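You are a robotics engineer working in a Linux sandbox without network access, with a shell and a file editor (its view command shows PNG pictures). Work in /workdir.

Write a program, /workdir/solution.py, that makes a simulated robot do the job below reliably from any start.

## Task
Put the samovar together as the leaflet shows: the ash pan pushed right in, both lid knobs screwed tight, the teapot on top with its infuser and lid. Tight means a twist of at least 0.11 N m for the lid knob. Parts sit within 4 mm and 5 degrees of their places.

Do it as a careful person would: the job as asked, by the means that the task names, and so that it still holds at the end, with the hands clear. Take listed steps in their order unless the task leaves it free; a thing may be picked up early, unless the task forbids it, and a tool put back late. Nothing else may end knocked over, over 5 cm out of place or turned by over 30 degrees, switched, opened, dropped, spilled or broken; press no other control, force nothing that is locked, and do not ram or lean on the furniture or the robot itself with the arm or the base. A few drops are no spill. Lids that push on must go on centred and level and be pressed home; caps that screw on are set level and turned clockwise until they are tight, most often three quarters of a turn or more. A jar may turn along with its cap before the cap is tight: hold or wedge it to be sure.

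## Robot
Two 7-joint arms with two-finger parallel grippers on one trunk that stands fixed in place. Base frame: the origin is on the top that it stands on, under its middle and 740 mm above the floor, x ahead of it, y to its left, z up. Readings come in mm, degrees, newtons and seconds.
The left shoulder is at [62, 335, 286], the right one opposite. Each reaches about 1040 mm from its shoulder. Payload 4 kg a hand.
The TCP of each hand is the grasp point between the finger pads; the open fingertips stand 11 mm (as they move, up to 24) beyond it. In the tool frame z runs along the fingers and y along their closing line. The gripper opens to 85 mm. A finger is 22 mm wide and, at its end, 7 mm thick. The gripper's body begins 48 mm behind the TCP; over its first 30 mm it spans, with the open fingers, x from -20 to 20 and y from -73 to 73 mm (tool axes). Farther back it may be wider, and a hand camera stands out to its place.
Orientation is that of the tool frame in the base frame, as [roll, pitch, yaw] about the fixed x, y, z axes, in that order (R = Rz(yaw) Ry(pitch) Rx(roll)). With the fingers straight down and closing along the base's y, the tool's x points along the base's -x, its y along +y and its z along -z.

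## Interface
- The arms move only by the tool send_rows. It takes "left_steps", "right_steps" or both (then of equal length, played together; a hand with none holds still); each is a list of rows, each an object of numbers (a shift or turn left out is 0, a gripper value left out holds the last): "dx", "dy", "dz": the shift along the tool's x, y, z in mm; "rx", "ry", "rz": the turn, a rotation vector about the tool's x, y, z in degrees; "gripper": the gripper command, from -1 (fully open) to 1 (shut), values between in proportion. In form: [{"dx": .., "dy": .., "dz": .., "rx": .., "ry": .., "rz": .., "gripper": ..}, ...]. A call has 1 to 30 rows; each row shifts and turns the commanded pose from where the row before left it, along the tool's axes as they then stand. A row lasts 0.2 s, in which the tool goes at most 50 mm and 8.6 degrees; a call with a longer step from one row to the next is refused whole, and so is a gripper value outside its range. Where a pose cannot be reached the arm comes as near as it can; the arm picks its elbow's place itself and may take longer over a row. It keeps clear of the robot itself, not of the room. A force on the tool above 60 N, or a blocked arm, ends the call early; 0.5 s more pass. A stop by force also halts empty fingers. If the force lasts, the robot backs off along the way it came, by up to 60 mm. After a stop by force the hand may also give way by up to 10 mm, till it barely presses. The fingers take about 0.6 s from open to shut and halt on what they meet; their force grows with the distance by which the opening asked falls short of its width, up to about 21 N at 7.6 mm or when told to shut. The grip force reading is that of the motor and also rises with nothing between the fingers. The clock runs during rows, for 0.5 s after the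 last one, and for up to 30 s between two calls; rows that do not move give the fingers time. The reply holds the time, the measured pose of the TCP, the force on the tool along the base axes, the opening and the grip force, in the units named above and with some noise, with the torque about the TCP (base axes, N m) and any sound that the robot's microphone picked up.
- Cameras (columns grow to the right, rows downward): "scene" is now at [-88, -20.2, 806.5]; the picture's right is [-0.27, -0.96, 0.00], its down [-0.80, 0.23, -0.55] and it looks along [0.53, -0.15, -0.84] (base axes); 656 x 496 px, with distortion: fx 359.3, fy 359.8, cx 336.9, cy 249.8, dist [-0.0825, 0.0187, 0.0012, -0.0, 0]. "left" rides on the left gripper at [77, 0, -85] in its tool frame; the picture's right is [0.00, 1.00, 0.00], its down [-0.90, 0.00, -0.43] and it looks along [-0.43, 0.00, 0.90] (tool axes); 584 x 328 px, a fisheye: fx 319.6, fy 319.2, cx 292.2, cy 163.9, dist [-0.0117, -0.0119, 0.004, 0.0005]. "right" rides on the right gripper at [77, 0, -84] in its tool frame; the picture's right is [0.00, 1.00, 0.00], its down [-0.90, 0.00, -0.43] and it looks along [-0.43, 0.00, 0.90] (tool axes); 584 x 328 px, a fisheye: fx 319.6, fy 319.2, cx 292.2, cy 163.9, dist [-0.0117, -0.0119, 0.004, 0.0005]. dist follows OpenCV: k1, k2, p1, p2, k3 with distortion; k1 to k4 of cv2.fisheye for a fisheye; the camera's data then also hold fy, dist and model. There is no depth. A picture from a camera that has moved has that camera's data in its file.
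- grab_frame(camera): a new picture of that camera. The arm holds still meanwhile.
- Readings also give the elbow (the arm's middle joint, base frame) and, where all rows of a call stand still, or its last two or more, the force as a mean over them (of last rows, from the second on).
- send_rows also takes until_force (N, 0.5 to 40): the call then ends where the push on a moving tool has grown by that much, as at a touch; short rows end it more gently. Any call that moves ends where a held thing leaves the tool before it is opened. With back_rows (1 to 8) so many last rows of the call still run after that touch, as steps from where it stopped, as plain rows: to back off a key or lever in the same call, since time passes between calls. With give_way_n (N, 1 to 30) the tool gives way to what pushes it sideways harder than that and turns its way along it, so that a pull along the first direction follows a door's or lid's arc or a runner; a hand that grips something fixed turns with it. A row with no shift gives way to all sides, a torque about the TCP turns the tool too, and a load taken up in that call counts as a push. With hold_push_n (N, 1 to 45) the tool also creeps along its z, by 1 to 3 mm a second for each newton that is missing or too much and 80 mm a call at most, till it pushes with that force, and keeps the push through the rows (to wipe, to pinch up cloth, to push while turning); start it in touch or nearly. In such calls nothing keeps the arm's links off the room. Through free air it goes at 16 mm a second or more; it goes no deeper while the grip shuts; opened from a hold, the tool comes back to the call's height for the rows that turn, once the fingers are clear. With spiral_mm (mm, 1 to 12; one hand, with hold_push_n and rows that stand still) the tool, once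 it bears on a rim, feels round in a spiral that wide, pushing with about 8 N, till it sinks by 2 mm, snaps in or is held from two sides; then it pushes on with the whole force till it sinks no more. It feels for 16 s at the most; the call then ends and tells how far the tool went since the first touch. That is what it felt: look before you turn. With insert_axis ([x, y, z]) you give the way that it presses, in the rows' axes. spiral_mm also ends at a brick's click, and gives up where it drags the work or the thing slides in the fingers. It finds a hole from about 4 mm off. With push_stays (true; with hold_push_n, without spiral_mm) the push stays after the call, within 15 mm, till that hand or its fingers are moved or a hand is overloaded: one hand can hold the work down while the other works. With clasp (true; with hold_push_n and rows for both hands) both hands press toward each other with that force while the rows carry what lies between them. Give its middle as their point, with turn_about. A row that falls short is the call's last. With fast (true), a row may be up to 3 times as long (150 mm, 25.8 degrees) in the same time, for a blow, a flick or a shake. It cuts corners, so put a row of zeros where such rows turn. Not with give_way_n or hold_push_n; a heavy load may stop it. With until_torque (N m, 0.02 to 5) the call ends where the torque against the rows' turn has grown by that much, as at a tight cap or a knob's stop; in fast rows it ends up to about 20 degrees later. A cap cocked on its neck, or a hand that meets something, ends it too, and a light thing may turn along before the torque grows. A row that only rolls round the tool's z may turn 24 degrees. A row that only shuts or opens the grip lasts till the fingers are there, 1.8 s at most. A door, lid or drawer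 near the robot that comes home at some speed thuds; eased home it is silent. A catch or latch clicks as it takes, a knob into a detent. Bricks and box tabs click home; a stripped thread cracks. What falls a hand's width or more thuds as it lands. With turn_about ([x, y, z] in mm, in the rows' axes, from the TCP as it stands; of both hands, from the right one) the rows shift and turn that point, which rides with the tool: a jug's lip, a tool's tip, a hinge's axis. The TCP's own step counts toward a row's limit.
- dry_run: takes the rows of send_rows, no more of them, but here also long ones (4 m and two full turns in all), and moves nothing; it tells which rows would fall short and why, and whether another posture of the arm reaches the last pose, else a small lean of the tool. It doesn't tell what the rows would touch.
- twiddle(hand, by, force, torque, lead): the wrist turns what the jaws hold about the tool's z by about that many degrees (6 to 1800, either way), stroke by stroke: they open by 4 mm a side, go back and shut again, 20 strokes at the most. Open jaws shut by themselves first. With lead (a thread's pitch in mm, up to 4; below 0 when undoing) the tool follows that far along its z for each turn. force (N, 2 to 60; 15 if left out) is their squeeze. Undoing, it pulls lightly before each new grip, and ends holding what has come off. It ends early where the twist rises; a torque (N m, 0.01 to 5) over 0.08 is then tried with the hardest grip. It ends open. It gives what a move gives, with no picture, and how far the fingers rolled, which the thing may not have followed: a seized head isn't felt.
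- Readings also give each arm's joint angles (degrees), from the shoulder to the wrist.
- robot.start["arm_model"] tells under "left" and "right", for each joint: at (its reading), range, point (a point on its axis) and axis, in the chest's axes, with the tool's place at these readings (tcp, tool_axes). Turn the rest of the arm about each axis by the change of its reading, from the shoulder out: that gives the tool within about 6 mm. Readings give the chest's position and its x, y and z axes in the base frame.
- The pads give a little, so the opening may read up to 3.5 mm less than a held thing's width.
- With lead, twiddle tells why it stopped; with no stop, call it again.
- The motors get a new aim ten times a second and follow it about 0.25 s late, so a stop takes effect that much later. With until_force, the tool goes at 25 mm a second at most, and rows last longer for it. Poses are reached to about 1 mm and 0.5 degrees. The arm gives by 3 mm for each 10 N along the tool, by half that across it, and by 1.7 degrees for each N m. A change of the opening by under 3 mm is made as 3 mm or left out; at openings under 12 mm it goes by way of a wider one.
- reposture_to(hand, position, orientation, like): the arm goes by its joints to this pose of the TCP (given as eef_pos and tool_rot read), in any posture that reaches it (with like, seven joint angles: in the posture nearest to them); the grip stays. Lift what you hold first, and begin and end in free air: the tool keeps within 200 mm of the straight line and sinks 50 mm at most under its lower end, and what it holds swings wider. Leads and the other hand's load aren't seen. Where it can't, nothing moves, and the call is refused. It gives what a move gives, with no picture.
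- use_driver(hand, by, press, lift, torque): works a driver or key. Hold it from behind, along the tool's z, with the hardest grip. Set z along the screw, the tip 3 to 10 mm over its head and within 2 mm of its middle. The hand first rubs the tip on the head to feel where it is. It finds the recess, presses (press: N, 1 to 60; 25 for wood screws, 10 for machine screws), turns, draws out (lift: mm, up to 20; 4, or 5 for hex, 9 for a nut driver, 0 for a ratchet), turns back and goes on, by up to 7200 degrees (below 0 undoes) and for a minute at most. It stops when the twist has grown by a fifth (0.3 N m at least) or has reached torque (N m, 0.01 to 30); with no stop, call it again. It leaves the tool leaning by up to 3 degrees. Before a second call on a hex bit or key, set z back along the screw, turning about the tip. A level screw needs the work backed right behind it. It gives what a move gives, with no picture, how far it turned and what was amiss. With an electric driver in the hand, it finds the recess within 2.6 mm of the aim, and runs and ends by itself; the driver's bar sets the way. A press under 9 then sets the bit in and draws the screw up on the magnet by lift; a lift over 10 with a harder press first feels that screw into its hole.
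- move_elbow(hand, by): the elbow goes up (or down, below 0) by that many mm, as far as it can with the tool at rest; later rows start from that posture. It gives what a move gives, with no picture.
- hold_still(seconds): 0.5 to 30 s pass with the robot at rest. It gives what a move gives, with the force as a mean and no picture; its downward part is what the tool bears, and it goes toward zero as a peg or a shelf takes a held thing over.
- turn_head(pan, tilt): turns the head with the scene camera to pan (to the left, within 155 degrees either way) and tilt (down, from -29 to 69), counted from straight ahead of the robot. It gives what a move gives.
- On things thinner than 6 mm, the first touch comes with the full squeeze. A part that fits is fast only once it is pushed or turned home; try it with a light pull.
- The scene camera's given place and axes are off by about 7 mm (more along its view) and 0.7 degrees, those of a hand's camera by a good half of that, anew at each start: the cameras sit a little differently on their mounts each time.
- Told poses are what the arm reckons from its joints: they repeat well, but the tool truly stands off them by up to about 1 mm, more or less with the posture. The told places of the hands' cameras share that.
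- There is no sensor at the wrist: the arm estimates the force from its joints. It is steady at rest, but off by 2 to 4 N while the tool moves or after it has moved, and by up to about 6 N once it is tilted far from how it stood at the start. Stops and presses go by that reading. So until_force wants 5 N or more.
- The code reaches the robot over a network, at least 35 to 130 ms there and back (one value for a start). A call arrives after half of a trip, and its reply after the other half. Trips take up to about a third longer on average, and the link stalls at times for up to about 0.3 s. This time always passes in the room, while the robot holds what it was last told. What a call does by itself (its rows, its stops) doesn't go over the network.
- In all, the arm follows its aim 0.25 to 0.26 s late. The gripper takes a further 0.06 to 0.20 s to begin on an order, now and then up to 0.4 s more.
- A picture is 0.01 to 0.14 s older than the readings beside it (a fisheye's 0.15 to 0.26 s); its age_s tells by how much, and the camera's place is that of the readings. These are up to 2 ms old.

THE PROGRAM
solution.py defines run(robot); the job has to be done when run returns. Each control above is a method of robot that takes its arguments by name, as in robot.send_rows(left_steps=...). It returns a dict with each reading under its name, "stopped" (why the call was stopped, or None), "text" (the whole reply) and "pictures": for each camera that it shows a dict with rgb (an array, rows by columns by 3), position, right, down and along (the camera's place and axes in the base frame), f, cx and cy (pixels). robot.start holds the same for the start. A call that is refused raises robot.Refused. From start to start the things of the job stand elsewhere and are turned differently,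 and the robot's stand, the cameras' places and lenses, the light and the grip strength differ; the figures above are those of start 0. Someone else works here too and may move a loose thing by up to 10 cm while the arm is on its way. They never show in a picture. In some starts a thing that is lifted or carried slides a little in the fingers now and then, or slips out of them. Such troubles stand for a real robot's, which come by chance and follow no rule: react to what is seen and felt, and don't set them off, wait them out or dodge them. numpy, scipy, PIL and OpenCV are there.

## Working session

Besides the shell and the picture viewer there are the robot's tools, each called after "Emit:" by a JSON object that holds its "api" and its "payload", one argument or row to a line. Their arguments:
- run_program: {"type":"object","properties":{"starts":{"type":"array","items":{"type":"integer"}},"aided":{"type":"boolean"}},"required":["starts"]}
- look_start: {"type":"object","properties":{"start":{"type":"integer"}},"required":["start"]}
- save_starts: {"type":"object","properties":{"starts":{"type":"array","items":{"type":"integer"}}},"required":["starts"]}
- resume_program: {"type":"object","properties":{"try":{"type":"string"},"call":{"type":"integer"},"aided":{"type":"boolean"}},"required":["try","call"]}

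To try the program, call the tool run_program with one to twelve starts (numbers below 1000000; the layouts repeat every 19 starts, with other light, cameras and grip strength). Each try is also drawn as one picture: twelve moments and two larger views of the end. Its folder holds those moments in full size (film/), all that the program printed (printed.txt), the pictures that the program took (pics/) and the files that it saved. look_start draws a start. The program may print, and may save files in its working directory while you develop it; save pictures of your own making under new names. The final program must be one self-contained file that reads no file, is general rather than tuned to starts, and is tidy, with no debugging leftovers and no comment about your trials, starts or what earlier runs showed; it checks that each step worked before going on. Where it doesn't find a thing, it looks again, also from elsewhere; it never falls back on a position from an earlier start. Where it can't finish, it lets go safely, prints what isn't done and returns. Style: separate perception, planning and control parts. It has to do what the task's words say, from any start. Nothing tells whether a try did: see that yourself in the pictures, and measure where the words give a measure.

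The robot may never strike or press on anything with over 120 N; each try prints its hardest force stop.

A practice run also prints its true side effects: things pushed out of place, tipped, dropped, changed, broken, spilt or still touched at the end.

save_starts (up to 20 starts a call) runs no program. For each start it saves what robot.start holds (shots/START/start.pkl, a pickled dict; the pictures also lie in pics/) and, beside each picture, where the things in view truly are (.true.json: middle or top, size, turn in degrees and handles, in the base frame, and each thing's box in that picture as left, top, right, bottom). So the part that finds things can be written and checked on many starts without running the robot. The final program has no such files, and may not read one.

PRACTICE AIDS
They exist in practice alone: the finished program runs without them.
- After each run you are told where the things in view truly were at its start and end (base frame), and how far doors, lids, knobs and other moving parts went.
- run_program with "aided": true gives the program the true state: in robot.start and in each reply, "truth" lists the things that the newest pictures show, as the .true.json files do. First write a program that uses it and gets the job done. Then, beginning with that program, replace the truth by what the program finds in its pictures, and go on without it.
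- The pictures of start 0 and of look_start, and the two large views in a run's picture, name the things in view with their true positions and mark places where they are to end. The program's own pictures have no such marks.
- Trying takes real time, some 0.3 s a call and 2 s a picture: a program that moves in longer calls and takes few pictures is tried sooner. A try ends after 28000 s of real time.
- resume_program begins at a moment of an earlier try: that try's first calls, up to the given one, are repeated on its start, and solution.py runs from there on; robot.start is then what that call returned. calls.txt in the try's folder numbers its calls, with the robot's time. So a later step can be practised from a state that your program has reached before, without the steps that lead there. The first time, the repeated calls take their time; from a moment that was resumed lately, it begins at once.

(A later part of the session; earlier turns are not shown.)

```bash
cd /workdir && sed -n 1,520p src/i_job.py
```

```text
from h_control import *  # DEV

# ======================================================================================
# The job
# ======================================================================================

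TIGHT = 0.19  # N m
TOLERANCE = 3.2, 3.7  # how far a part may seem to sit from its place, in mm and degrees
RATTLE = 1.0  # by how much the loose tap handle may turn while the other parts go on
SLACK = 2.5  # how much sooner or later than expected a part may bear on its seat
PATIENCE = 16  # steps that are spent on one part at most
ABOVE_ALL = 360.0  # a height at which the tool clears everything on the table
POKES = [(0.0, 0.0)] + [(r * np.cos(a), r * np.sin(a)) for r in (1.3, 2.6) for a in np.radians([0, 180, 60, 240, 120, 300])]
SLOT_TRIES = [(0, 0.5), (0, 4), (3, 2), (-3, 2), (0, 8), (0, -3), (3, 7), (-3, 7), (0, 12), (6, 2), (-6, 2)]  # aside and up


@dataclass
class Load:
    """A part in the fingers. Its poses are in the tool's frame."""
    name: str
    grip: Grip
    taken: np.ndarray  # as it lay when the fingers shut
    held: np.ndarray  # as it lies now


def require(stopped):
    if stopped:
        raise Trouble(stopped)


def succeeds(step, *arguments):
    """Runs a step and tells whether it went through. The arithmetic can fail on a picture that shows too little."""
    try:
        step(*arguments)
    except (Trouble, ArithmeticError, LookupError, ValueError) as trouble:
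        if not isinstance(trouble, Trouble): import traceback, sys; traceback.print_exc(file=sys.stdout)  # DEV
        print(f"Trouble: {trouble}")
        return False
    return True


class Job:
    def __init__(self, robot):
        self.rig, self.watcher = Rig(robot), Watcher()
        self.planner = Planner(self.rig.arms)
        self.hand, self.load = "left", None  # the working hand and what it holds
        self.at_rim = None  # the hand whose fingers are at the boiler's rim
        self.way_out = []  # tool poses through which the working hand gets back to free air
        self.done = set()  # the parts that were found to sit as they should

    @property
    def world(self):
        return self.watcher.world

    @property
    def undone(self):
        return [seat.name for seat in SEATS if seat.name not in self.done]

    # Getting about

    def park(self, hand):
        rig, q = self.rig, self.planner.parks[hand]
        if gap(rig.tool(hand), rig.arms[hand].tool_pose(q))[0] > 30:
            if "boiler" in self.watcher.lost and rig.tool(hand)[2, 3] < ABOVE_ALL:
                rig.feel(hand, moved(rig.aims[hand], (ABOVE_ALL - rig.tool(hand)[2, 3]) * Z), force=12)
            self.travel(q, hand)

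    def make_room_for(self, hand):
        """Parks the other arm; this one too if it is in the way."""
        if not succeeds(self.park, other(hand)):
            self.park(hand)
            self.park(other(hand))

    def park_both(self):
        self.make_room_for(self.hand)
        self.park(self.hand)

    def use(self, hand):
        self.make_room_for(hand)
        self.hand = hand

    def surroundings(self, hand):
        """The world without the part in the hand, and the balls of the hand with that part."""
        balls = hand_balls(self.rig.opening(hand))
        if not self.load or hand != self.hand:
            return self.world, balls
        return self.world.changed(**{self.load.name: None}), np.vstack([balls, load_balls(kind_of(self.load.name), self.load.held)])

    def travel(self, q, hand=None):
        rig, hand = self.rig, hand or self.hand
        world, balls = self.surroundings(hand)
        path = self.planner.route(world, hand, rig.posture(hand), q, balls, rig.posture(other(hand)))
        try:
            if path is None:
                raise Trouble(f"the {hand} arm finds no free way")
            for end in path:
                start = rig.posture(hand)
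                for waypoint in np.linspace(start, end, int(np.abs(end - start).max() / 70) + 2)[1:]:
                    require(rig.swing_to(hand, waypoint))
        except Trouble:
            rig.arms[hand].shun(q)
            raise

    def roll_to(self, angle):
        """Turns the last joint to that angle, or as far towards it as there is room."""
        rig, hand = self.rig, self.hand
        world, balls = self.surroundings(hand)
        q = np.linspace(rig.posture(hand), np.append(rig.posture(hand)[:6], angle), 40)
        room = self.planner.room(world, hand, q, balls, rig.posture(other(hand)))
        free = q[np.minimum.accumulate(room) > min(room[0] - 2, 8)]
        if abs(free[-1, 6] - q[0, 6]) > 5:
            require(rig.roll_to(hand, free[-1, 6]))

    def back_out(self):
        while self.way_out:
            self.rig.line(self.hand, self.way_out.pop())

    # Looking

    def look(self, camera=None):
        if self.load:
            self.world.things[self.load.name] = self.rig.tool(self.hand) @ self.load.held
        camera = camera or self.hand
        return self.watcher.picture(camera, self.rig.frame(camera), self.rig.bodies())

    def look_at(self, point, distance=300.0):
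        """Takes a picture of a point with the empty hand that gets there best; None if there is no such hand."""
        views = {hand: not (self.load and hand == self.hand) and self.planner.view(self.world, hand, point, distance, q)
                 for hand, q in self.rig.postures().items()}
        if not any(views.values()):
            return None
        hand = cheapest(views)
        self.make_room_for(hand)
        self.travel(views[hand].q, hand)
        return self.look(hand)

    def watch_samovar(self, hand, focus):
        """Measures the samovar with a hand's camera, again if it seems to be on the move."""
        for _ in range(3):
            before, picture = self.world.things["boiler"], self.look(hand)
            if self.load and hand == self.hand:
                self.check_load(picture)
            self.watcher.follow_samovar(picture, focus)
            if gap(before, self.world.things["boiler"])[0] < 4:
                break
            self.rig.call("hold_still", seconds=1.0)

    def find_samovar(self):
        """Finds the samovar after it has moved, first from afar and then from above."""
        self.park_both()
        from_afar = self.watcher.sight_samovar(self.look("scene"))
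        picture = self.look_at(self.world.top(), 200.0)
        if not (self.watcher.sight_samovar(picture) if picture else from_afar):
            raise Trouble("the samovar is nowhere to be seen")
        self.watcher.lost.discard("boiler")

    def get_bearings(self):
        """Finds the table, the wall and the boiler before the arms go anywhere."""
        rig, watcher = self.rig, self.watcher
        pictures = [self.look(camera) for camera in ("scene", *HANDS)]
        watcher.read_room(pictures)
        for angle in (70, -70, 0):
            if "boiler" in self.world.things and watcher.drawings > 4.5:
                break
            for hand in HANDS:
                rig.line(hand, moved(rig.aims[hand], 45 * Z))
                rig.roll_to(hand, angle)
            pictures += [self.look(camera) for camera in (*HANDS, "scene")]
            watcher.read_room(pictures)
        if "boiler" not in self.world.things:
            raise Trouble("the boiler is nowhere to be seen")
        return pictures

    def calibrate(self, hand):
        """Views the boiler from two heights and two sides, and returns the pictures."""
        rig, point = self.rig, apply(self.world.things["boiler"], (0, 0, 180))
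        view = self.planner.view(self.world, hand, point, 170.0, rig.posture(hand), 100.0)
        if not view:
            return []
        self.use(hand)
        self.travel(view.q)
        side = 1 if view.q[6] > 0 else -1
        self.roll_to(side * max(70, abs(view.q[6])))
        pictures = [self.look()]
        self.watcher.sight_boiler(pictures[0])
        self.roll_to(rig.posture(hand)[6] - 170 * side)
        pictures.append(self.look())
        self.watcher.sight_boiler(pictures[1])
        self.way_out = [rig.aims[hand]]
        require(rig.line(hand, rig.aims[hand] @ shift(z=100)))
        pictures.append(self.look())
        self.roll_to(rig.posture(hand)[6] + 170 * side)
        pictures.append(self.look())
        self.way_out = [rig.aims[hand] @ shift(z=-60)]
        self.back_out()
        self.watcher.calibrate_hand(pictures)
        return pictures

    def survey(self):
        self.watcher = watcher = Watcher()
        pictures = self.get_bearings()
        self.planner.choose_parks(self.world, self.rig.postures())
        close = []
        for hand in HANDS:
            close += self.calibrate(hand)
        self.use(other(self.hand))
        pictures.append(self.look("scene"))
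        watcher.world = self.world.changed(lid=None)
        heads = [picture for picture in pictures if picture.camera == "scene"]
        watcher.calibrate_head(heads)
        watcher.read_room(heads + close)
        watcher.review(heads[-1])
        for picture in close[0::4] + close[1::4]:
            watcher.review(picture)
        watcher.calibrate_head(heads)
        watcher.review(heads[-1])
        if watcher.drawings < 8:
            picture = self.look_at(self.world.middle("leaflet"), 330.0)
            watcher.read_room(heads + close + [picture] * bool(picture))
        self.planner.choose_parks(self.world, self.rig.postures())

    def search(self, name, looks):
        """Looks at the likeliest places that have not been searched, till the thing is found."""
        for _ in range(looks):
            spot = self.watcher.spot_to_search(name) if name in self.watcher.missing() else None
            if spot is None:
                break
            picture = self.look_at(spot)
            if picture:
                self.watcher.review(picture)
            self.watcher.give_up_on(spot)

    # Handling

    def grip_pose(self, plan):
        """The tool's pose for the planned grip on the part as it now lies."""
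        name, grip = plan.name, plan.grip
        if name in self.watcher.lost:
            raise Trouble(f"the {name} has gone")
        T = nearest_alike(kind_of(name), self.world.things[name], plan.pick.T @ inverse(grip.T)) @ grip.T
        distance, angle = gap(T, plan.pick.T)
        if distance > 20 or angle > 15 or swept_room(self.world, T[None], hand_balls(grip.spread))[0] < 0:
            raise Trouble(f"the {name} lies otherwise than planned")
        return T

    def grasp(self, plan):
        rig, watcher, hand, name, grip = self.rig, self.watcher, plan.hand, plan.name, plan.grip
        self.use(hand)
        rig.open_to(hand, grip.spread)
        self.travel(plan.pick.q)
        pictures = [self.look()]
        watcher.review(pictures[0])
        T = self.grip_pose(plan)
        self.way_out = [T @ shift(z=-HOVER)]
        require(rig.line(hand, T @ shift(z=-50)) or rig.feel(hand, T @ shift(z=-28)))
        pictures.append(self.look())
        watcher.measure(pictures, name)
        T = self.grip_pose(plan)
        require(rig.line(hand, T @ shift(z=-20)))
        if rig.feel(hand, T, near=SLACK) and gap(rig.tool(hand), T)[0] > SLACK:
            raise Trouble(f"the fingers bear on something on their way to the {name}")
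        rig.open_to(hand, 0)
        if abs(rig.opening(hand) - grip.width) > grip.give:
            rig.open_to(hand, grip.spread)
            watcher.lose(name)
            raise Trouble(f"the fingers missed the {name}")
        off = inverse(rig.tool(hand)) @ T
        held = shift(off[0, 3], 0, off[2, 3]) @ turn(Y, rotvec(off[:3, :3])[1]) @ inverse(grip.T)
        self.load, self.way_out = Load(name, grip, held, held), []
        self.world.fitted.discard(name)

    def take(self, plan):
        rig, hand = self.rig, plan.hand
        height = max(LIFT, SEAT_OF[plan.name].depth + 10) if plan.name in self.world.fitted else LIFT
        self.grasp(plan)
        self.way_out = [moved(rig.aims[hand], height * Z)]
        require(rig.line(hand, moved(rig.aims[hand], 15 * Z), 5) or rig.line(hand, self.way_out[0]))
        self.way_out = []

    def check_load(self, picture):
        """Finds out whether the part is still in the fingers, and how it lies there."""
        load, tool = self.load, self.rig.tool(self.hand)
        if self.rig.opening(self.hand) < 5:
            raise Trouble(f"the {load.name} slipped out")
        if not load.grip.blind:
            held = self.watcher.in_fingers(picture, load.name, tool, load.held)
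            load.held = held if max(gap(held, load.taken)) > 2 else load.taken
            self.world.things[load.name] = tool @ load.held

    def tool_for(self, goal):
        """The tool's pose, near its present one, that brings the part in the fingers to a goal."""
        load = self.load
        return nearest_alike(kind_of(load.name), goal, self.rig.tool(self.hand) @ load.held) @ inverse(load.held)

    def let_go(self):
        """Opens the fingers and backs off; returns two pictures of the part."""
        rig, hand, load = self.rig, self.hand, self.load
        self.world.things[load.name] = rig.tool(hand) @ load.held
        self.load, self.way_out = None, [rig.tool(hand) @ shift(z=-HOVER)]
        rig.open_to(hand, load.grip.spread)
        require(rig.line(hand, rig.aims[hand] @ shift(z=-28), 10))
        pictures = [self.look()]
        self.back_out()
        return pictures + [self.look()]

    def put_down(self, stance):
        """Sets the part in the fingers down on the table."""
        rig, hand, load = self.rig, self.hand, self.load
        goal = stance.T @ inverse(load.grip.T)
        self.travel(stance.q)
        self.check_load(self.look())
        T = self.tool_for(goal)
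        self.way_out = [moved(T, LIFT * Z)]
        require(rig.line(hand, moved(T, 10 * Z)))
        rig.feel(hand, moved(T, -6 * Z), 1.5, 6, 10)
        pictures = self.let_go()
        self.world.things[load.name] = pose([*self.world.things[load.name][:2, 3], goal[2, 3]], goal[:3, :3])
        self.watcher.fallen.add(kind_of(load.name))
        self.watcher.measure(pictures, load.name)

    def aim_at(self, seat):
        """Looks at the part in the fingers and at its seat; returns the tool's pose that seats it."""
        mouth = seat.place - np.multiply(seat.way, seat.depth * (seat.way[2] < 0))
        self.watch_samovar(self.hand, apply(self.world.things["boiler"], mouth))
        return self.tool_for(self.world.goal(seat))

    def insert(self, seat, T):
        """Feels the part into its seat, trying a little aside when it bears too soon."""
        rig, hand = self.rig, self.hand
        for dx, dy in POKES:
            aim = moved(T, (dx, dy, 0))
            stages = [(seat.depth + 3, 4)] + [(seat.depth - 6, 1.5), (4, 4.5)] * (seat.depth > 15) + [(seat.thread - 6, 1.5)]
            any(rig.feel(hand, moved(aim, height * Z), step, 6, seat.thread + SLACK - height) for height, step in stages)
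            short = rig.tool(hand)[2, 3] - T[2, 3] - seat.thread
            if abs(short) < SLACK:
                return
            require(rig.line(hand, moved(rig.aims[hand], max(3, seat.depth + 3 - seat.thread - short) * Z), 10))
            if short < 0:
                break
        self.done.discard(seat.on)
        self.watcher.lose("boiler")
        raise Trouble(f"the {seat.name} does not find its seat")

    def screw_on(self, seat, least=0.0):
        """Screws the knob tight, which takes that many degrees at least."""
        rig, hand, rolled, stopped = self.rig, self.hand, 0.0, None
        while not stopped and rolled < 3000:
            stopped = rig.twiddle(hand, by=1200, torque=TIGHT, lead=1.0, force=20)
            rolled += max(rig.reading["fingers rolled"], 30)
        if "torque asked for" not in (stopped or ""):
            raise Trouble(f"the knob does not get tight: {stopped}")
        if rolled < least:
            rig.twiddle(hand, by=-rolled - 200, lead=-1.0, force=40)
            rig.open_to(hand, 0)
            self.back_out()
            raise Trouble("the knob binds")
        self.straighten_lid(seat)

    def straighten_lid(self, seat):
        """Turns back the lid that has come along with a knob, by shutting the fingers where that knob belongs."""
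        rig, hand, world = self.rig, self.hand, self.world
        boiler, tool = world.things["boiler"], rig.tool(hand)
        around = unit(np.cross(Z, boiler[:3, :3] @ seat.place))
        roll = (heading(tool[:3, 1]) - heading(around)) % 180 - 180 * (rig.posture(hand)[6] * rig.arms[hand].clockwise > 0)
        T = moved(tool @ turn(Z, roll), (apply(boiler, seat.place) - tool[:3, 3]) * (1, 1, 0))
        rig.open_to(hand, self.load.grip.spread)
        require(rig.line(hand, moved(T, around)))
        rig.open_to(hand, 0)
        rig.line(hand, T)
        world.things.update({name: boiler @ PLACES[name] for name in world.fitted if kind_of(name) in ("lid", "knob")})

    def reach_for_rim(self, hand, stance):
        for back in (45, 0):
            self.watch_samovar(hand, stance.T[:3, 3])
            T = self.world.things["boiler"] @ stance.on_boiler
            if gap(T, stance.T)[0] > 20:
                raise Trouble("the samovar stands elsewhere")
            self.at_rim = hand
            require(self.rig.feel(hand, T @ shift(z=-back)))

    def hold_rim(self, hand, stance):
        rig = self.rig
        rig.open_to(hand, RIM[0].spread)
        self.travel(stance.q, hand)
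        if succeeds(self.reach_for_rim, hand, stance):
            rig.open_to(hand, 0)
        if abs(rig.opening(hand) - RIM[0].width) > 4:
            self.watcher.lose("boiler")
            raise Trouble("the fingers did not get hold of the boiler's rim")
        self.watcher.follow_turn(self.look(hand), apply(rig.aims[hand], (0, 0, 15)))

    def release_rim(self):
        hand, self.at_rim = self.at_rim, None
        if hand:
            self.rig.open_to(hand, RIM[0].spread)
            self.rig.line(hand, self.rig.aims[hand] @ shift(z=-HOVER))

    def shunt(self, hand, stance, course):
        """Slides the boiler over the table by its rim."""
        self.use(hand)
        self.hold_rim(hand, stance)
        start = self.world.things["boiler"]
        any(self.rig.line(hand, start @ inverse(course[0]) @ T @ stance.on_boiler, 4, until_force=20) for T in course[1:])
        self.world.things["boiler"] = upright(self.rig.tool(hand) @ inverse(stance.on_boiler), 0.0)
        self.release_rim()
        self.watcher.lose("boiler")

    def enter_slot(self, seat, T):
        """Feels the pan's nose into the slot, trying round about when it bears on the front; returns the aim that fitted."""
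        rig, hand, (across, way) = self.rig, self.hand, self.world.goal(seat)[:3, :2].T
        for aside, lift in SLOT_TRIES:
            aim = moved(T, aside * across)
            require(rig.line(hand, moved(aim, lift * Z - (seat.depth + 4) * way), 5))
            rig.line(hand, moved(aim, lift * Z - (seat.depth - 9) * way), 1.5, until_force=5)
            if seat.depth - (aim - rig.tool(hand))[:3, 3] @ way > 3.2:
                return aim
            require(rig.line(hand, moved(rig.aims[hand], -6 * way), 5))
        self.watcher.lose("boiler")
        raise Trouble("the pan does not find its slot")

    def push_pan(self, seat, T):
        """Pushes the pan towards the tool pose T till it stops."""
        rig, hand, way = self.rig, self.hand, self.world.goal(seat)[:3, 1]
        rim = rig.tool(self.at_rim)
        stages = [(45, 2.5, 30), (25, 4, 15), (6, 4, 12), (-25, 1.5, 8)]
        stages = [stage for stage in stages if (T - rig.aims[hand])[:3, 3] @ way > stage[0] + 5]
        for i, (short, step, force) in enumerate(stages):
            home = moved(T, (rig.tool(self.at_rim) - rim)[:3, 3] @ way * way)
            if rig.line(hand, moved(home, -short * way), step, until_force=force if i else 26):
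                break
        self.world.things["boiler"] = moved(self.world.things["boiler"], (rig.tool(self.at_rim) - rim)[:3, 3] @ way * way)
        rig.line(hand, rig.tool(hand))
        if (self.tool_for(self.world.goal(seat)) - rig.tool(hand))[:3, 3] @ way > TOLERANCE[0]:
            raise Trouble("the pan sticks")

    def fit_pan(self, stance, seat):
        """Pushes the pan into its slot while the other hand holds the boiler."""
        rig, hand = self.rig, self.hand
        self.hold_rim(other(hand), stance.brace)
        self.way_out.append(moved(self.tool_for(self.world.goal(seat)), -(seat.depth + 10) * self.world.goal(seat)[:3, 1]))
        require(rig.line(hand, self.way_out[-1], 10))
        self.push_pan(seat, self.enter_slot(seat, self.aim_at(seat)))

    def lower_in(self, T, seat):
        """Lowers a part on to its seat; a knob is screwed tight there."""
        rig, hand = self.rig, self.hand
        if seat.thread:
            if angle_between(T[:3, 2], -Z) > 3:
                raise Trouble("the knob has tilted in the fingers")
            require(rig.line(hand, moved(T, (seat.depth + 15) * Z)))
            self.roll_to(-150 * rig.arms[hand].clockwise)
            T = self.tool_for(self.world.goal(seat))
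        require(rig.feel(hand, moved(T, (seat.depth + 6) * Z)))
        self.insert(seat, self.aim_at(seat))
        if seat.thread:
            self.screw_on(seat, 500)

    def fit_in(self, stance, seat):
        self.travel(stance.q)
        self.way_out = [self.rig.aims[self.hand]]
        T = self.aim_at(seat)
        if gap(T, stance.T)[0] > 40:
            raise Trouble("the samovar stands elsewhere")
        if seat.name == "pan":
            self.fit_pan(stance, seat)
        else:
            self.lower_in(T, seat)
        self.confirm(seat, self.let_go())

    def drive_home(self, seat):
        """Takes hold of the pan or a knob where it sits, and pushes or screws it on."""
        plan = self.planner.transfer(self.world, seat.name, self.world.goal(seat), seat, self.rig.postures(), {}, set())
        if not plan:
            raise Trouble(f"the {seat.name} is out of reach")
        self.grasp(plan)
        if seat.thread:
            self.screw_on(seat)
        else:
            self.hold_rim(other(plan.hand), plan.place.brace)
            self.push_pan(seat, moved(self.rig.aims[plan.hand], -self.world.offset(seat)[1, 3] * self.world.goal(seat)[:3, 1]))
        self.confirm(seat, self.let_go())

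    def sits_right(self, seat, pictures):
        """Measures a part at its seat, and tells whether it and the part that carries it are in their places."""
        self.world.fitted.discard(seat.name)
        try:
            self.watcher.follow_samovar(pictures[-1], self.world.goal(seat)[:3, 3])
        finally:
            self.world.fitted.add(seat.name)
        self.watcher.measure(pictures, seat.name)
        seats = [seat, SEAT_OF["lid"]] if seat.thread else [seat]
        limits = TOLERANCE[0], TOLERANCE[1] - RATTLE * (seat.name == "handle" and "insert" not in self.done)
        return all(np.less(gap(self.world.offset(each), np.eye(4)), limits).all() for each in seats)

    def confirm(self, seat, pictures):
        self.release_rim()
        if not self.sits_right(seat, pictures):
            raise Trouble(f"the {seat.name} does not sit right")
        self.done.add(seat.name)

    def note_drop(self):
        """Notes that the part has left the fingers: into its seat, or else to somewhere on the table."""
        name, world, self.load = self.load.name, self.world, None
        seat, place = SEAT_OF[name], world.things[name][:2, 3]
        miss = np.linalg.norm(world.goal(seat)[:2, 3] - place) if seat.on in world.samovar() else np.inf
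        if 15 <= miss < 130:
            self.done.discard(seat.on)
        if miss < 15:
            self.watcher.suppose_seated(name, upright(world.things[name], seat.place[2]))
        else:
            world.things[name] = resting(kind_of(name), (0, 0), *place)
            self.watcher.lose(name)

    def recover(self):
        """Gets the hands back to free air and empties them."""
        rig, hand, load = self.rig, self.hand, self.load
        if load:
            self.world.things[load.name] = rig.tool(hand) @ load.held
            if self.world.is_fast(SEAT_OF[load.name]):
                self.world.fitted.add(load.name)
```

```bash
cd /workdir && sed -n 520,622p src/i_job.py; cat src/h_control.py
```

```text
                self.world.fitted.add(load.name)
                self.let_go()
            elif rig.opening(hand) < 5:
                self.note_drop()
        self.back_out()
        self.release_rim()
        if "boiler" in self.watcher.lost:
            self.find_samovar()
        if self.load:
            self.use(hand)
            load.grip = replace(load.grip, T=inverse(load.held))
            stance = self.planner.set_down(self.world, load.name, hand, load.grip, rig.posture(hand))
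            if not stance:
                raise Trouble(f"there is no place to put the {load.name} down")
            self.put_down(stance)
            self.watcher.doubt(load.name)

    def locate(self, name):
        """Makes sure that it is known where the things on the table lie, this part above all."""
        watcher = self.watcher
        watcher.review(self.look("scene"))
        for each in watcher.missing():
            self.search(each, 12 if each == name else 2)
        if name in watcher.missing():
            watcher.suppose_seated(name, self.world.goal(SEAT_OF[name]))
            raise Trouble(f"the {name} is nowhere on the table")

    def look_twice_at(self, point):
        """Takes two close pictures of a point from different sides."""
        picture = self.look_at(point, 100.0) or self.look_at(point, 160.0) or self.look_at(point, 220.0)
        if not picture:
            raise Trouble("no camera gets close enough")
        self.hand = picture.camera
        angle = self.rig.posture(self.hand)[6]
        self.roll_to(angle - np.copysign(110, angle))
        return [picture, self.look()]

    def bring(self, seat):
        """Brings a part to its seat, or makes that easier."""
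        question, well_seen = (self.world, seat, self.rig.postures()), self.watcher.grain[seat.name] < 0.8
        if seat.name == "pan" and not self.planner.seat_is_free(self.world, seat, 88) and (shunt := self.planner.shunt(*question, 72)):
            self.shunt(*shunt)
        elif plan := self.planner.next_transfer(*question) or self.planner.make_way(*question) or (well_seen and self.planner.pluck(*question)):
            self.take(plan)
            if plan.seated:
                self.fit_in(plan.place, seat)
            else:
                self.put_down(plan.place)
        else:
            for picture in self.look_twice_at(self.world.middle(seat.name)):
                self.watcher.review(picture)
            raise Trouble(f"there is no way to bring the {seat.name} to its seat")

    def advance(self, seat):
        """Does one step towards getting a part on its seat."""
        name = seat.name
        if name in self.world.fitted:
            right = self.sits_right(seat, self.look_twice_at(apply(self.world.things[name], GRIPS[kind_of(name)][0].T[:3, 3])))
            if self.world.is_fast(seat):
                self.drive_home(seat)
            elif right:
                self.done.add(name)
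        if name not in self.done:
            self.locate(name)
            self.bring(seat)

    def work_on(self):
        """Works on the first part that isn't done. It passes over one that is at its seat and can't be bettered."""
        tries = Counter()
        while names := [name for name in self.undone if tries[name] < PATIENCE or name not in self.world.fitted - self.watcher.supposed]:
            if tries[names[0]] == PATIENCE:
                break
            tries[names[0]] += 1
            if succeeds(self.recover):
                succeeds(self.advance, SEAT_OF[names[0]])

    def assemble(self):
        """Fits the parts in the leaflet's order, and at last checks the loose tap handle once more."""
        if any(succeeds(self.survey) for _ in range(3)):
            self.work_on()
        if not self.undone:
            self.done.discard("handle")
            self.work_on()

    def lay_off(self):
        """Lowers the part in the fingers on to whatever is under it, and lets go."""
        rig, hand = self.rig, self.hand
        rig.feel(hand, moved(rig.aims[hand], -rig.tool(hand)[2, 3] * Z), force=6)
        self.let_go()

    def retire(self):
        """Empties the hands and gets them clear."""
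        if not succeeds(self.recover) and self.load:
            succeeds(self.lay_off)
        if self.planner.parks:
            succeeds(self.park_both)


def run(robot):
    job = Job(robot)
    job.assemble()
    job.retire()
    print("Not done: " + ", ".join(job.undone) if job.undone else "The samovar is assembled.")
from g_plan import *  # DEV
from f_watch import *  # DEV

# ======================================================================================
# Control
# ======================================================================================


class Rig:
    """The robot's controls, with poses as matrices."""

    def __init__(self, robot):
        self.robot, self.reading = robot, robot.start
        chest = pose(self.reading["chest position"], np.array(self.reading["chest axes"]).T)
        self.arms = {hand: Arm(self.reading["arm_model"][hand], chest) for hand in HANDS}
        self.aims = {hand: self.tool(hand) for hand in HANDS}  # the commanded poses, from which rows go on

    def call(self, control, **arguments):
        """Runs a control and returns why it stopped early, if it did."""
        try:
            self.reading = getattr(self.robot, control)(**arguments)
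        except self.robot.Refused as refusal:
            raise Trouble(f"{control} was refused: {refusal}") from refusal
        return self.reading["stopped"]

    def move(self, hand, aim, control, arguments):
        stopped = self.call(control, **arguments)
        distance, angle = gap(aim, self.tool(hand))
        if not stopped and ("out of reach" in self.reading["text"] or control == "reposture_to" and (distance > 6 or angle > 4)):
            stopped = "the arm fell short"
            self.arms[hand].shun(self.posture(hand))
        self.aims[hand] = self.tool(hand) if stopped else aim
        return stopped

    def posture(self, hand):
        return np.array(self.reading[f"{hand}_joint angles"], float)

    def postures(self):
        return {hand: self.posture(hand) for hand in HANDS}

    def tool(self, hand):
        R = Rotation.from_euler("xyz", self.reading[f"{hand}_tool_rot"], degrees=True).as_matrix()
        return pose(self.reading[f"{hand}_eef_pos"], R)

    def opening(self, hand):
        return self.reading[f"{hand}_opening"]

    def force(self, hand):
        return np.array(self.reading[f"{hand}_contact_force"], float)

    def bodies(self):
        return {hand: (arm.balls(self.posture(hand), self.opening(hand)), self.tool(hand), self.opening(hand))
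                for hand, arm in self.arms.items()}

    def open_to(self, hand, opening):
        self.call("send_rows", **{f"{hand}_steps": [{"gripper": float(np.clip(1 - opening / 42.5, -1, 1))}]})

    def line(self, hand, target, step=25.0, **options):
        """Moves the tool straight to a pose, by about that many mm a row."""
        start = self.aims[hand]
        distance, angle = gap(start, target)
        count = int(np.clip(np.ceil(max(distance / step, angle / 5)), 1, 30))
        poses = [between(start, target, i / count) for i in range(count + 1)]
        moves = [inverse(a) @ b for a, b in zip(poses, poses[1:])]
        rows = [dict(zip(("dx", "dy", "dz", "rx", "ry", "rz"), map(float, [*m[:3, 3], *rotvec(m[:3, :3])]))) for m in moves]
        return self.move(hand, target, "send_rows", {f"{hand}_steps": rows, **options})

    def feel(self, hand, target, step=5.0, force=8.0, near=0.0):
        """Moves towards a pose till the tool bears on something. Unless that is near the pose, it tries once more."""
        last = None
        for _ in range(4):
            stopped, here = self.line(hand, target, step, until_force=force), self.tool(hand)
            if not stopped or gap(here, target)[0] < near or (last is not None and gap(last, here)[0] < 1.5):
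                break
            last = here
        return stopped

    def roll_to(self, hand, angle):
        """Turns the last joint alone to that angle."""
        return self.swing_to(hand, np.append(self.posture(hand)[:6], angle))

    def swing_to(self, hand, q):
        """Goes to a posture by the joints."""
        T = self.arms[hand].tool_pose(q)
        angles = Rotation.from_matrix(T[:3, :3]).as_euler("xyz", degrees=True)
        return self.move(hand, T, "reposture_to", dict(hand=hand, position=T[:3, 3].tolist(), orientation=angles.tolist(), like=q.tolist()))

    def twiddle(self, hand, **options):
        stopped = self.call("twiddle", hand=hand, **options)
        self.aims[hand] = self.tool(hand)
        return stopped

    def frame(self, camera):
        return self.robot.grab_frame(camera=camera)["pictures"][camera]
```

```bash
cd /workdir && cat src/g_plan.py
```

```text
from d_body import *  # DEV

# ======================================================================================
# Planning
# ======================================================================================

HOVER = 75.0  # how far back from a grip the hand looks at the part
STANDOFF = 25.0  # how far ahead of its seat a part is held for the last look
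LIFT = 70.0
EASY = 42.0, 52.0  # the risk up to which a transfer is good enough, and one of the pan
REGRIP = 15.0  # the risk of putting a part down and taking it anew
BULK = hand_balls(85.0)[hand_balls(85.0)[:, 3] > 20]  # the bulk of a hand
JOINT_WEIGHTS = np.array([1.0, 1.0, 0.8, 1.0, 0.7, 0.7, 0.5])


@dataclass
class Stance:
    """A tool pose at which something is done, with the postures on the way there and away again."""
    T: np.ndarray
    path: np.ndarray
    cost: float
    brace: "Stance" = None  # of the other hand, if that has to hold the boiler meanwhile
    on_boiler: np.ndarray = None  # the tool in the boiler's frame, if it holds the boiler

    @property
    def q(self):
        return self.path[0]


@dataclass
class Transfer:
    name: str
    hand: str
    grip: Grip
    pick: Stance
    place: Stance
    seated: bool
    cost: float

    @property
    def risk(self):
        return self.cost - lean_cost(self.grip.lean)


def other(hand):
    return HANDS[1 - HANDS.index(hand)]


def cheapest(stances):
    """The hand that has the better stance."""
    return min((hand for hand in HANDS if stances[hand]), key=lambda hand: stances[hand].cost)


def way_in(seat, boiler):
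    """The offsets from its final pose through which a part comes; without a seat it is put down from above."""
    if seat is None:
        return np.array([LIFT * Z, 0 * Z])
    back = -boiler[:3, :3] @ seat.way
    if back[2] > 0.5:
        return np.array([back * (seat.depth + STANDOFF), 0 * Z])
    return np.array([back * (seat.depth + 10) + 60 * Z, back * (seat.depth + 10), 0 * Z])


def grips_for(kind, seat):
    """The grips that may serve, the best first. A knob is screwed on from straight above."""
    return sorted((grip for grip in GRIPS[kind] if not (seat and kind == "knob" and grip.lean)), key=lambda g: g.cost)


def steps_along(offsets, step=12.0):
    return np.vstack([np.linspace(a, b, int(np.linalg.norm(b - a) / step) + 2) for a, b in zip(offsets, offsets[1:])])


def load_balls(kind, held):
    """Balls that stand for a part whose pose in the tool's frame is held."""
    return np.c_[apply(held, SHAPES[kind].skin), np.zeros(len(SHAPES[kind].skin))]


def laden_balls(name, grip):
    return np.vstack([hand_balls(grip.width), load_balls(kind_of(name), inverse(grip.T))])


def yaws_for(kind, rest):
    return [0] if REPEATS[kind] == ROUND and rest[1] % 180 == 0 else range(0, 360, 30)


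def swept_room(world, tools, balls, offsets=np.zeros((1, 3)), back=(0.0,)):
    """For each tool pose, the least gap while it goes through the offsets and back along its own axis."""
    centres = np.einsum("nij,kj->nki", tools[:, :3, :3], balls[:, :3]) + tools[:, None, :3, 3]
    shifts = offsets[None] - np.array(back)[None, :, None] * tools[:, None, :3, 2]
    return world.room(centres[:, None] + shifts[:, :, None], balls[:, 3], 12.0).min(1)


class Planner:
    """Chooses grips, postures and ways, always for one arm with the other one parked."""

    def __init__(self, arms):
        self.arms, self.parks = arms, {}
        self.random = np.random.default_rng(0)

    def room(self, world, hand, q, balls=np.empty((0, 4)), beside=None):
        """For each posture, the least gap from the links and the tool's balls to the room and the robot."""
        arm = self.arms[hand]
        centres, radii = arm.link_balls(q, np.vstack([balls, BULK]))
        d = world.room(centres[:, 4:-len(BULK)], radii[4:-len(BULK)])
        coarse = np.r_[np.ones(len(arm.LINKS), bool), np.arange(len(balls)) % 6 == 0, np.ones(len(BULK), bool)]
        centres, radii = centres[:, coarse], radii[coarse]
        beside = np.atleast_2d(self.parks[other(hand)] if beside is None else beside)
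        fixed = np.vstack([self.arms[other(hand)].balls(each, 85.0) for each in beside])
        fixed = fixed[fixed[:, 3] > 10]
        apart = cdist(centres.reshape(-1, 3), fixed[:, :3]).reshape(len(centres), len(radii), -1)
        d = np.minimum(d, (apart - radii[:, None] - fixed[:, 3]).min((1, 2)) - 10)
        own = np.linalg.norm(centres[:, 15:, None] - centres[:, None, :8], axis=-1)
        return np.minimum(d, (own - radii[15:, None] - radii[:8]).min((1, 2)))

    def strain(self, hand, q, near):
        """What a posture costs for being near the joints' ends, twisted, or far from the one before."""
        twist = 0.06 * (np.abs(q[:, 2]) + np.abs(q[:, 4])) + 0.4 * np.maximum(0, np.abs(q[:, 2]) - 45)
        shunned = 40 * (cdist(q, self.arms[hand].shunned, "chebyshev") < 20).sum(1)
        return np.maximum(0, 22 - self.arms[hand].slack(q)) + twist + shunned + 0.08 * np.linalg.norm((q - near) * JOINT_WEIGHTS, axis=1)

    def stance(self, world, hand, tools, tracks, costs, near, balls, beside=None):
        """The best of these tool poses. From the posture found, the arm can follow that pose's track."""
        arm, rough = self.arms[hand], []
        for T, track, cost in zip(tools, tracks, costs):
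            q = arm.postures(track[0])
            if len(q) and arm.reaches(np.array(track)).all():
                rough.append((cost + self.strain(hand, q, near).min(), cost, T, track, q))
        best = None
        for bound, cost, T, track, q in sorted(rough, key=first):
            if best and best.cost < bound + 3:
                break
            path, good = [], np.ones(len(q), bool)
            for waypoint in track:
                q, done = arm.refine(q, waypoint, 7)
                good &= done & (arm.slack(q) > 5)
                path.append(q)
            if good.any():
                path = np.array(path)[:, good]
                room = self.room(world, hand, path.reshape(-1, 7), balls, beside).reshape(len(track), -1).min(0)
                total = np.mean([self.strain(hand, q, near) for q in path], 0) + 0.5 * (40 - room) + 1e3 * (room < 6)
                i = total.argmin()
                if total[i] < 1e3 and (best is None or cost + total[i] < best.cost):
                    best = Stance(T, path[:, i], cost + total[i])
        return best

    def grip_stance(self, world, hand, name, poses, grip, near, way=None):
        """How to take a part at one of these poses or, given its way in, how to bring it there and let go."""
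        tools = poses @ grip.T
        keep = (tools[:, 2, 2] < 0.05) & self.arms[hand].reaches(tools)
        without, there = world.changed(**{name: None}), world.changed(**{name: poses[0]})
        carried = steps_along(np.array([LIFT * Z, 0 * Z]) if way is None else way)
        room = np.full(len(tools), np.inf)
        for scene, opening, how in ((without, grip.width, {}), (there, grip.spread, {}),
                                    (there, grip.spread, dict(back=np.linspace(8, HOVER, 6))),
                                    (without, grip.width, dict(offsets=carried))):
            if not keep.any():
                return None
            room[keep] = np.minimum(room[keep], swept_room(scene, tools[keep], hand_balls(opening), **how))
            keep &= room > 1.0
        tools, backs = tools[keep], -HOVER * tools[keep, :3, 2]
        tracks = [[moved(T, offset) for offset in ([back, 0 * Z, LIFT * Z] if way is None else [*way, back])]
                  for T, back in zip(tools, backs)]
        costs = 3 * np.maximum(0, 4 - room[keep]) + 0.6 * np.maximum(0, np.degrees(np.arccos(-0.999 * tools[:, 2, 2])) - 45)
        return self.stance(without, hand, tools, tracks, costs, near, np.empty((0, 4)))

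    def rim_stance(self, world, hand, angles, course, near, beside=None):
        """How to take the boiler by its rim, at one of these angles, and go with it through a course of poses."""
        grips, back = [(turn(Z, angle) @ grip.T, grip.cost) for angle in angles for grip in RIM], shift(z=-HOVER)
        tracks = [[course[0] @ T @ back, *(course @ T), course[-1] @ T @ back] for T, _ in grips]
        stance = self.stance(world.changed(boiler=None), hand, [track[1] for track in tracks], tracks,
                             [cost for _, cost in grips], near, hand_balls(RIM[0].spread), beside)
        if stance:
            stance.on_boiler = inverse(course[0]) @ stance.T
        return stance

    def placing(self, world, hand, name, goal, seat, grip, near):
        """How to bring a part to its goal. The pan goes in so stiffly that the other hand has to hold the boiler."""
        boiler, helper = world.things["boiler"], other(hand)
        stance = self.grip_stance(world, hand, name, alike(kind_of(name), goal), grip, near, way_in(seat, boiler))
        if stance and seat and name == "pan":
            stance.brace = self.rim_stance(world.changed(pan=None), helper, [0], [boiler], self.parks[helper], stance.path)
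            if not stance.brace:
                return None
            stance.cost += stance.brace.cost / 2
        return stance

    def transfer(self, world, name, goal, seat, postures, picks, barred, grips=None):
        """The best way to carry a part to a goal in one grip.

        For each hand and grip, picks keeps how the part is taken, and barred whether the goal is out of reach.
        """
        kind, best = kind_of(name), None
        for grip, hand in itertools.product(grips or grips_for(kind, seat), HANDS):
            if best and best.cost < grip.cost + 12:
                break
            if (hand, grip) in barred:
                continue
            if (hand, grip) not in picks:
                picks[hand, grip] = self.grip_stance(world, hand, name, alike(kind, world.things[name]), grip, postures[hand])
            pick = picks[hand, grip]
            if not pick or (best and best.cost < grip.cost + pick.cost + 6):
                continue
            place = self.placing(world, hand, name, goal, seat, grip, pick.path[-1])
            if not place:
                barred.add((hand, grip))
                continue
            parked = np.abs(postures[other(hand)] - self.parks[other(hand)]).max() < 10
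            cost = grip.cost + pick.cost + place.cost + (0 if parked else 6)
            if best is None or cost < best.cost:
                best = Transfer(name, hand, grip, pick, place, seat is not None, cost)
        return best

    def free_spots(self, world, name, keep_off=()):
        """Clear places on the table to put a part down at, the handiest first."""
        grid = np.mgrid[100:800:25, -600:600:25, 0:1].reshape(3, -1).T.astype(float)
        radius = SHAPES[kind_of(name)].radius
        room = world.changed(**{name: None}).room(grid[:, None, None] + [[[0, 0, 200.0]]], 0.0, 200.0)[:, 0]
        for each, T in world.things.items():
            if each != name:
                room = np.minimum(room, cdist(grid[:, :2], apply(T, SHAPES[kind_of(each)].skin)[:, :2]).min(1))
        if len(keep_off):
            room = np.minimum(room, cdist(grid[:, :2], keep_off[:, :2]).min(1))
        room = np.minimum(room, world.inside_table(grid)) - radius
        reach = cdist(grid[:, :2], [arm.shoulder[:2] for arm in self.arms.values()])
        cost = (np.maximum(0, 110 - room) + 0.3 * np.abs(reach - 480).min(1) + 0.3 * np.maximum(0, reach - 620).max(1)
                + 0.08 * np.linalg.norm(grid - world.middle(name), axis=1) + 1e3 * ((room < 25) | (reach.min(1) < 220)))
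        spots = []
        while cost.min() < 1e3 and len(spots) < 5:
            spots.append(grid[cost.argmin()])
            cost[np.linalg.norm(grid - spots[-1], axis=1) < 120] = np.inf
        return spots

    def seat_is_free(self, world, seat, limit=np.inf):
        """Whether a part can come to its seat in some grip, at no more than that cost."""
        kind, goal, way = kind_of(seat.name), world.goal(seat), way_in(seat, world.things["boiler"])
        loose = world.changed(**dict.fromkeys([seat.name, "boiler", *world.fitted]))
        if swept_room(loose, goal[None], load_balls(kind, np.eye(4)), steps_along(way))[0] < 5:
            return False
        for grip, hand in itertools.product(grips_for(kind, seat), HANDS):
            place = grip.cost + 12 < limit and self.placing(world, hand, seat.name, goal, seat, grip, self.parks[hand])
            if place and grip.cost + place.cost < limit:
                return True
        return False

    def shunt(self, world, seat, postures, limit):
        """How to slide the bare boiler towards a pose in which the seat is free: the hand, its stance and the course."""
        boiler, others, skin = world.things["boiler"], world.changed(boiler=None), SHAPES["boiler"].skin
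        shifts = [0 * X] + [r * rotation(Z, a) @ X for r in (40, 80) for a in range(0, 360, 45)]
        moves = itertools.product(shifts, (0, 25, -25, 50, -50, 75, -75, 100, -100, 130, -130))
        for v, angle in sorted(moves, key=lambda move: np.linalg.norm(move[0]) + 1.2 * abs(move[1]))[1:]:
            course = np.array([moved(boiler @ turn(Z, s * angle), s * v) for s in np.linspace(0, 1, 9)])
            points = np.array([apply(T, skin) for T in course])
            room = others.room(points, 0.0, table=False)
            if (room < min(room[0] - 1, 18)).any() or world.inside_table(course[-1, :3, 3]) < 130:
                continue
            if self.seat_is_free(world.changed(boiler=course[-1]), seat, limit):
                course = course[:min(9, 1 + 400 // max(abs(angle), 1))]
                stances = {hand: self.rim_stance(world, hand, range(0, 360, 45), course[[0, len(course) // 2, -1]], postures[hand])
                           for hand in HANDS}
                if any(stances.values()):
                    hand = cheapest(stances)
                    return hand, stances[hand], course
        return None

    def put_downs(self, world, name, rest, postures, picks, keep_off=(), grips=None):
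        """Yields ways to put a part down on a free place so that it rests as asked."""
        kind = kind_of(name)
        for spot in self.free_spots(world, name, keep_off):
            goals = [resting(kind, rest, *spot[:2], yaw) for yaw in yaws_for(kind, rest)]
            found = [self.transfer(world, name, goal, None, postures, picks, set(), grips) for goal in goals]
            yield from sorted(filter(None, found), key=lambda t: t.cost)

    def has_routes(self, world, plan, start):
        """Whether the arm can get to a transfer's part, and on with it."""
        name, hand, grip = plan.name, plan.hand, plan.grip
        return (self.route(world, hand, start, plan.pick.q, hand_balls(grip.spread)) is not None and
                self.route(world.changed(**{name: None}), hand, plan.pick.path[-1], plan.place.q, laden_balls(name, grip)) is not None)

    def series(self, world, seat, postures, rests, barred):
        """The first of the safest series of transfers that ends on the seat, and the risk of that series.

        On its way the part may be put down to rest in the given ways, from the last of them to the first.
        """
        name, picks = seat.name, {}
        best, risk = self.transfer(world, name, world.goal(seat), seat, postures, picks, barred), np.inf
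        if best and self.has_routes(world, best, postures[best.hand]):
            risk = best.risk
        for i, rest in enumerate(rests):
            plans = itertools.islice(self.put_downs(world, name, rest, postures, picks), 24)
            while risk > EASY[kind_of(name) == "pan"] + REGRIP * (i + 1) and (plan := next(plans, None)):
                if plan.risk + REGRIP < risk:
                    there = world.changed(**{name: plan.place.T @ inverse(plan.grip.T)})
                    total = max(plan.risk, self.series(there, seat, self.parks, rests[:min(i, 1)], barred)[1]) + REGRIP
                    if total < risk and self.has_routes(world, plan, postures[plan.hand]):
                        best, risk = plan, total
        return best if risk < np.inf else None, risk

    def next_transfer(self, world, seat, postures):
        """Straight to the seat if that can be done well, else to a place on the table that brings the part closer."""
        if not self.seat_is_free(world, seat):
            return None
        kind, tilt = kind_of(seat.name), angle_between(world.things[seat.name][:3, 2], Z)
        rests = [rest for rest in RESTS[kind] if angle_between(resting(kind, rest)[:3, 2], Z) < tilt + 20]
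        return self.series(world, seat, postures, rests, set())[0]

    def make_way(self, world, seat, postures):
        """How to put a loose part aside that hinders this one; None if there is no such part."""
        name, goal = seat.name, world.goal(seat)
        track = np.vstack([goal[:3, 3] + steps_along(way_in(seat, world.things["boiler"]) * 2), world.middle(name)])
        apart = {each: cdist([world.middle(each)], track).min() for each in world.things
                 if kind_of(each) in GRIPS and each not in (name, *world.fitted)}
        near = sorted((each for each in apart if apart[each] < 170), key=apart.get)
        for group in [[each] for each in near] + [near] * (len(near) > 1):
            if self.next_transfer(world.changed(**dict.fromkeys(group)), seat, postures):
                for each, rest in ((each, rest) for each in group for rest in RESTS[kind_of(each)]):
                    for plan in self.put_downs(world, each, rest, postures, {}, track):
                        return plan
        return None

    def pluck(self, world, seat, postures):
        """How to bring a part that no proper grip gets at to a free place, held anyhow."""
        name, kind, picks = seat.name, kind_of(seat.name), {}
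        T, grips = world.things[name], rough_grips(kind, world.things[name])
        if name not in world.fitted or self.seat_is_free(world, seat):
            for rest in RESTS[kind]:
                for plan in itertools.islice(self.put_downs(world, name, rest, postures, picks, T[None, :3, 3], grips), 5):
                    if self.has_routes(world, plan, postures[plan.hand]):
                        return plan
        return None

    def set_down(self, world, name, hand, grip, start):
        """How to put the part in the hand down on a free place, upright if that is easily done."""
        kind, spots, best = kind_of(name), self.free_spots(world, name), None
        for rest, spot in itertools.product(RESTS[kind], spots):
            goals = [alike(kind, resting(kind, rest, *spot[:2], yaw)) for yaw in yaws_for(kind, rest)]
            found = [self.grip_stance(world, hand, name, poses, grip, start, way_in(None, None)) for poses in goals]
            stance = min(filter(None, [best, *found]), key=lambda each: each.cost, default=None)
            if stance is not best and self.route(world.changed(**{name: None}), hand, start, stance.q, laden_balls(name, grip)) is not None:
                best = stance
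            if best and best.cost < 35:
                break
        return best

    def view(self, world, hand, point, distance, near, closer=0.0):
        """A stance from which the hand's camera sees a point, and from which the hand can come that much closer."""
        aims = [(0, 0)] + list(itertools.product(range(0, 360, 45), (20, 40)))
        tools, costs = [], []
        for yaw, lean in aims:
            T = pose(point, rotation(Z, yaw)) @ turn(Y, 180 + lean) @ shift(z=-distance)
            if world.room(np.linspace(T[:3, 3], point - 55 * T[:3, 2], 16)[None], 0.0)[0] > 5:
                tools += [T @ turn(Z, roll) for roll in range(0, 360, 45)]
                costs += [lean] * 8
        tracks = [[T, T @ shift(z=closer)] for T in tools]
        return self.stance(world, hand, tools, tracks, costs, near, hand_balls(85.0))

    def route(self, world, hand, start, goal, balls, beside=None):
        """Postures to go through from start to goal, or None."""
        arm, ends = self.arms[hand], np.array([start, goal])
        at_ends = self.room(world, hand, ends, balls, beside)

        def clear(q, margin):
            allowed = (at_ends - 2 + 0.7 * cdist(q, ends, "chebyshev")).min(1)
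            return self.room(world, hand, q, balls, beside) >= np.minimum(allowed, margin)

        raised = [arm.refine(q, moved(arm.tool_pose(q), height * Z), 12) for q in ends for height in (60, 130, 220)]
        anchors = np.vstack([ends, *(q[done] for q, done in raised), self.parks.get(hand, start)])
        for margin, count, spread in ((28, 60, 15), (22, 200, 30), (12, 300, 50)):
            a, b = anchors[self.random.integers(len(anchors), size=(2, count))]
            more = np.vstack([anchors[2:], a + (b - a) * self.random.random((count, 1)) + self.random.normal(0, spread, (count, 7))])
            more = more[(arm.slack(more) > 8) & (arm.forward(more)[2][:, 2, 2] < 0)]
            nodes = np.vstack([ends, more[clear(more, margin)] if len(more) else more])
            lengths, checked = cdist(nodes * JOINT_WEIGHTS, nodes * JOINT_WEIGHTS) + 12, set()
            for _ in range(150):
                before = dijkstra(lengths, indices=1, return_predecessors=True)[1]
                path = [0]
                while path[-1] >= 0 and path[-1] != 1:
                    path.append(before[path[-1]])
                if path[-1] < 0:
                    break
                for i, j in set(zip(path, path[1:])) - checked:
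                    if not clear(np.linspace(nodes[i], nodes[j], int(lengths[i, j] / 2)), margin).all():
                        lengths[i, j] = lengths[j, i] = 0
                        break
                    checked.add((i, j))
                else:
                    return nodes[path[1:]]
        return None

    def choose_parks(self, world, postures):
        """For each arm, a posture with the hand high, close to the shoulder and away from the samovar."""
        self.parks = dict(postures)
        for hand, arm in self.arms.items():
            q = np.array([(q1, 14, 0, 66, 0, 100, np.clip(postures[hand][6], -90, 90)) for q1 in range(-120, 121, 10)], float)
            tool = arm.forward(q)[2][:, :3, 3]
            away = np.minimum(np.linalg.norm((tool - world.middle("boiler"))[:, :2], axis=1), 480)
            room = world.room(arm.link_balls(q)[0][:, 4:], 120.0)
            self.parks[hand] = q[np.argmax(away + np.minimum(np.abs(tool[:, 1]), 450) + 0.2 * tool[:, 0] + 10 * room)]
```

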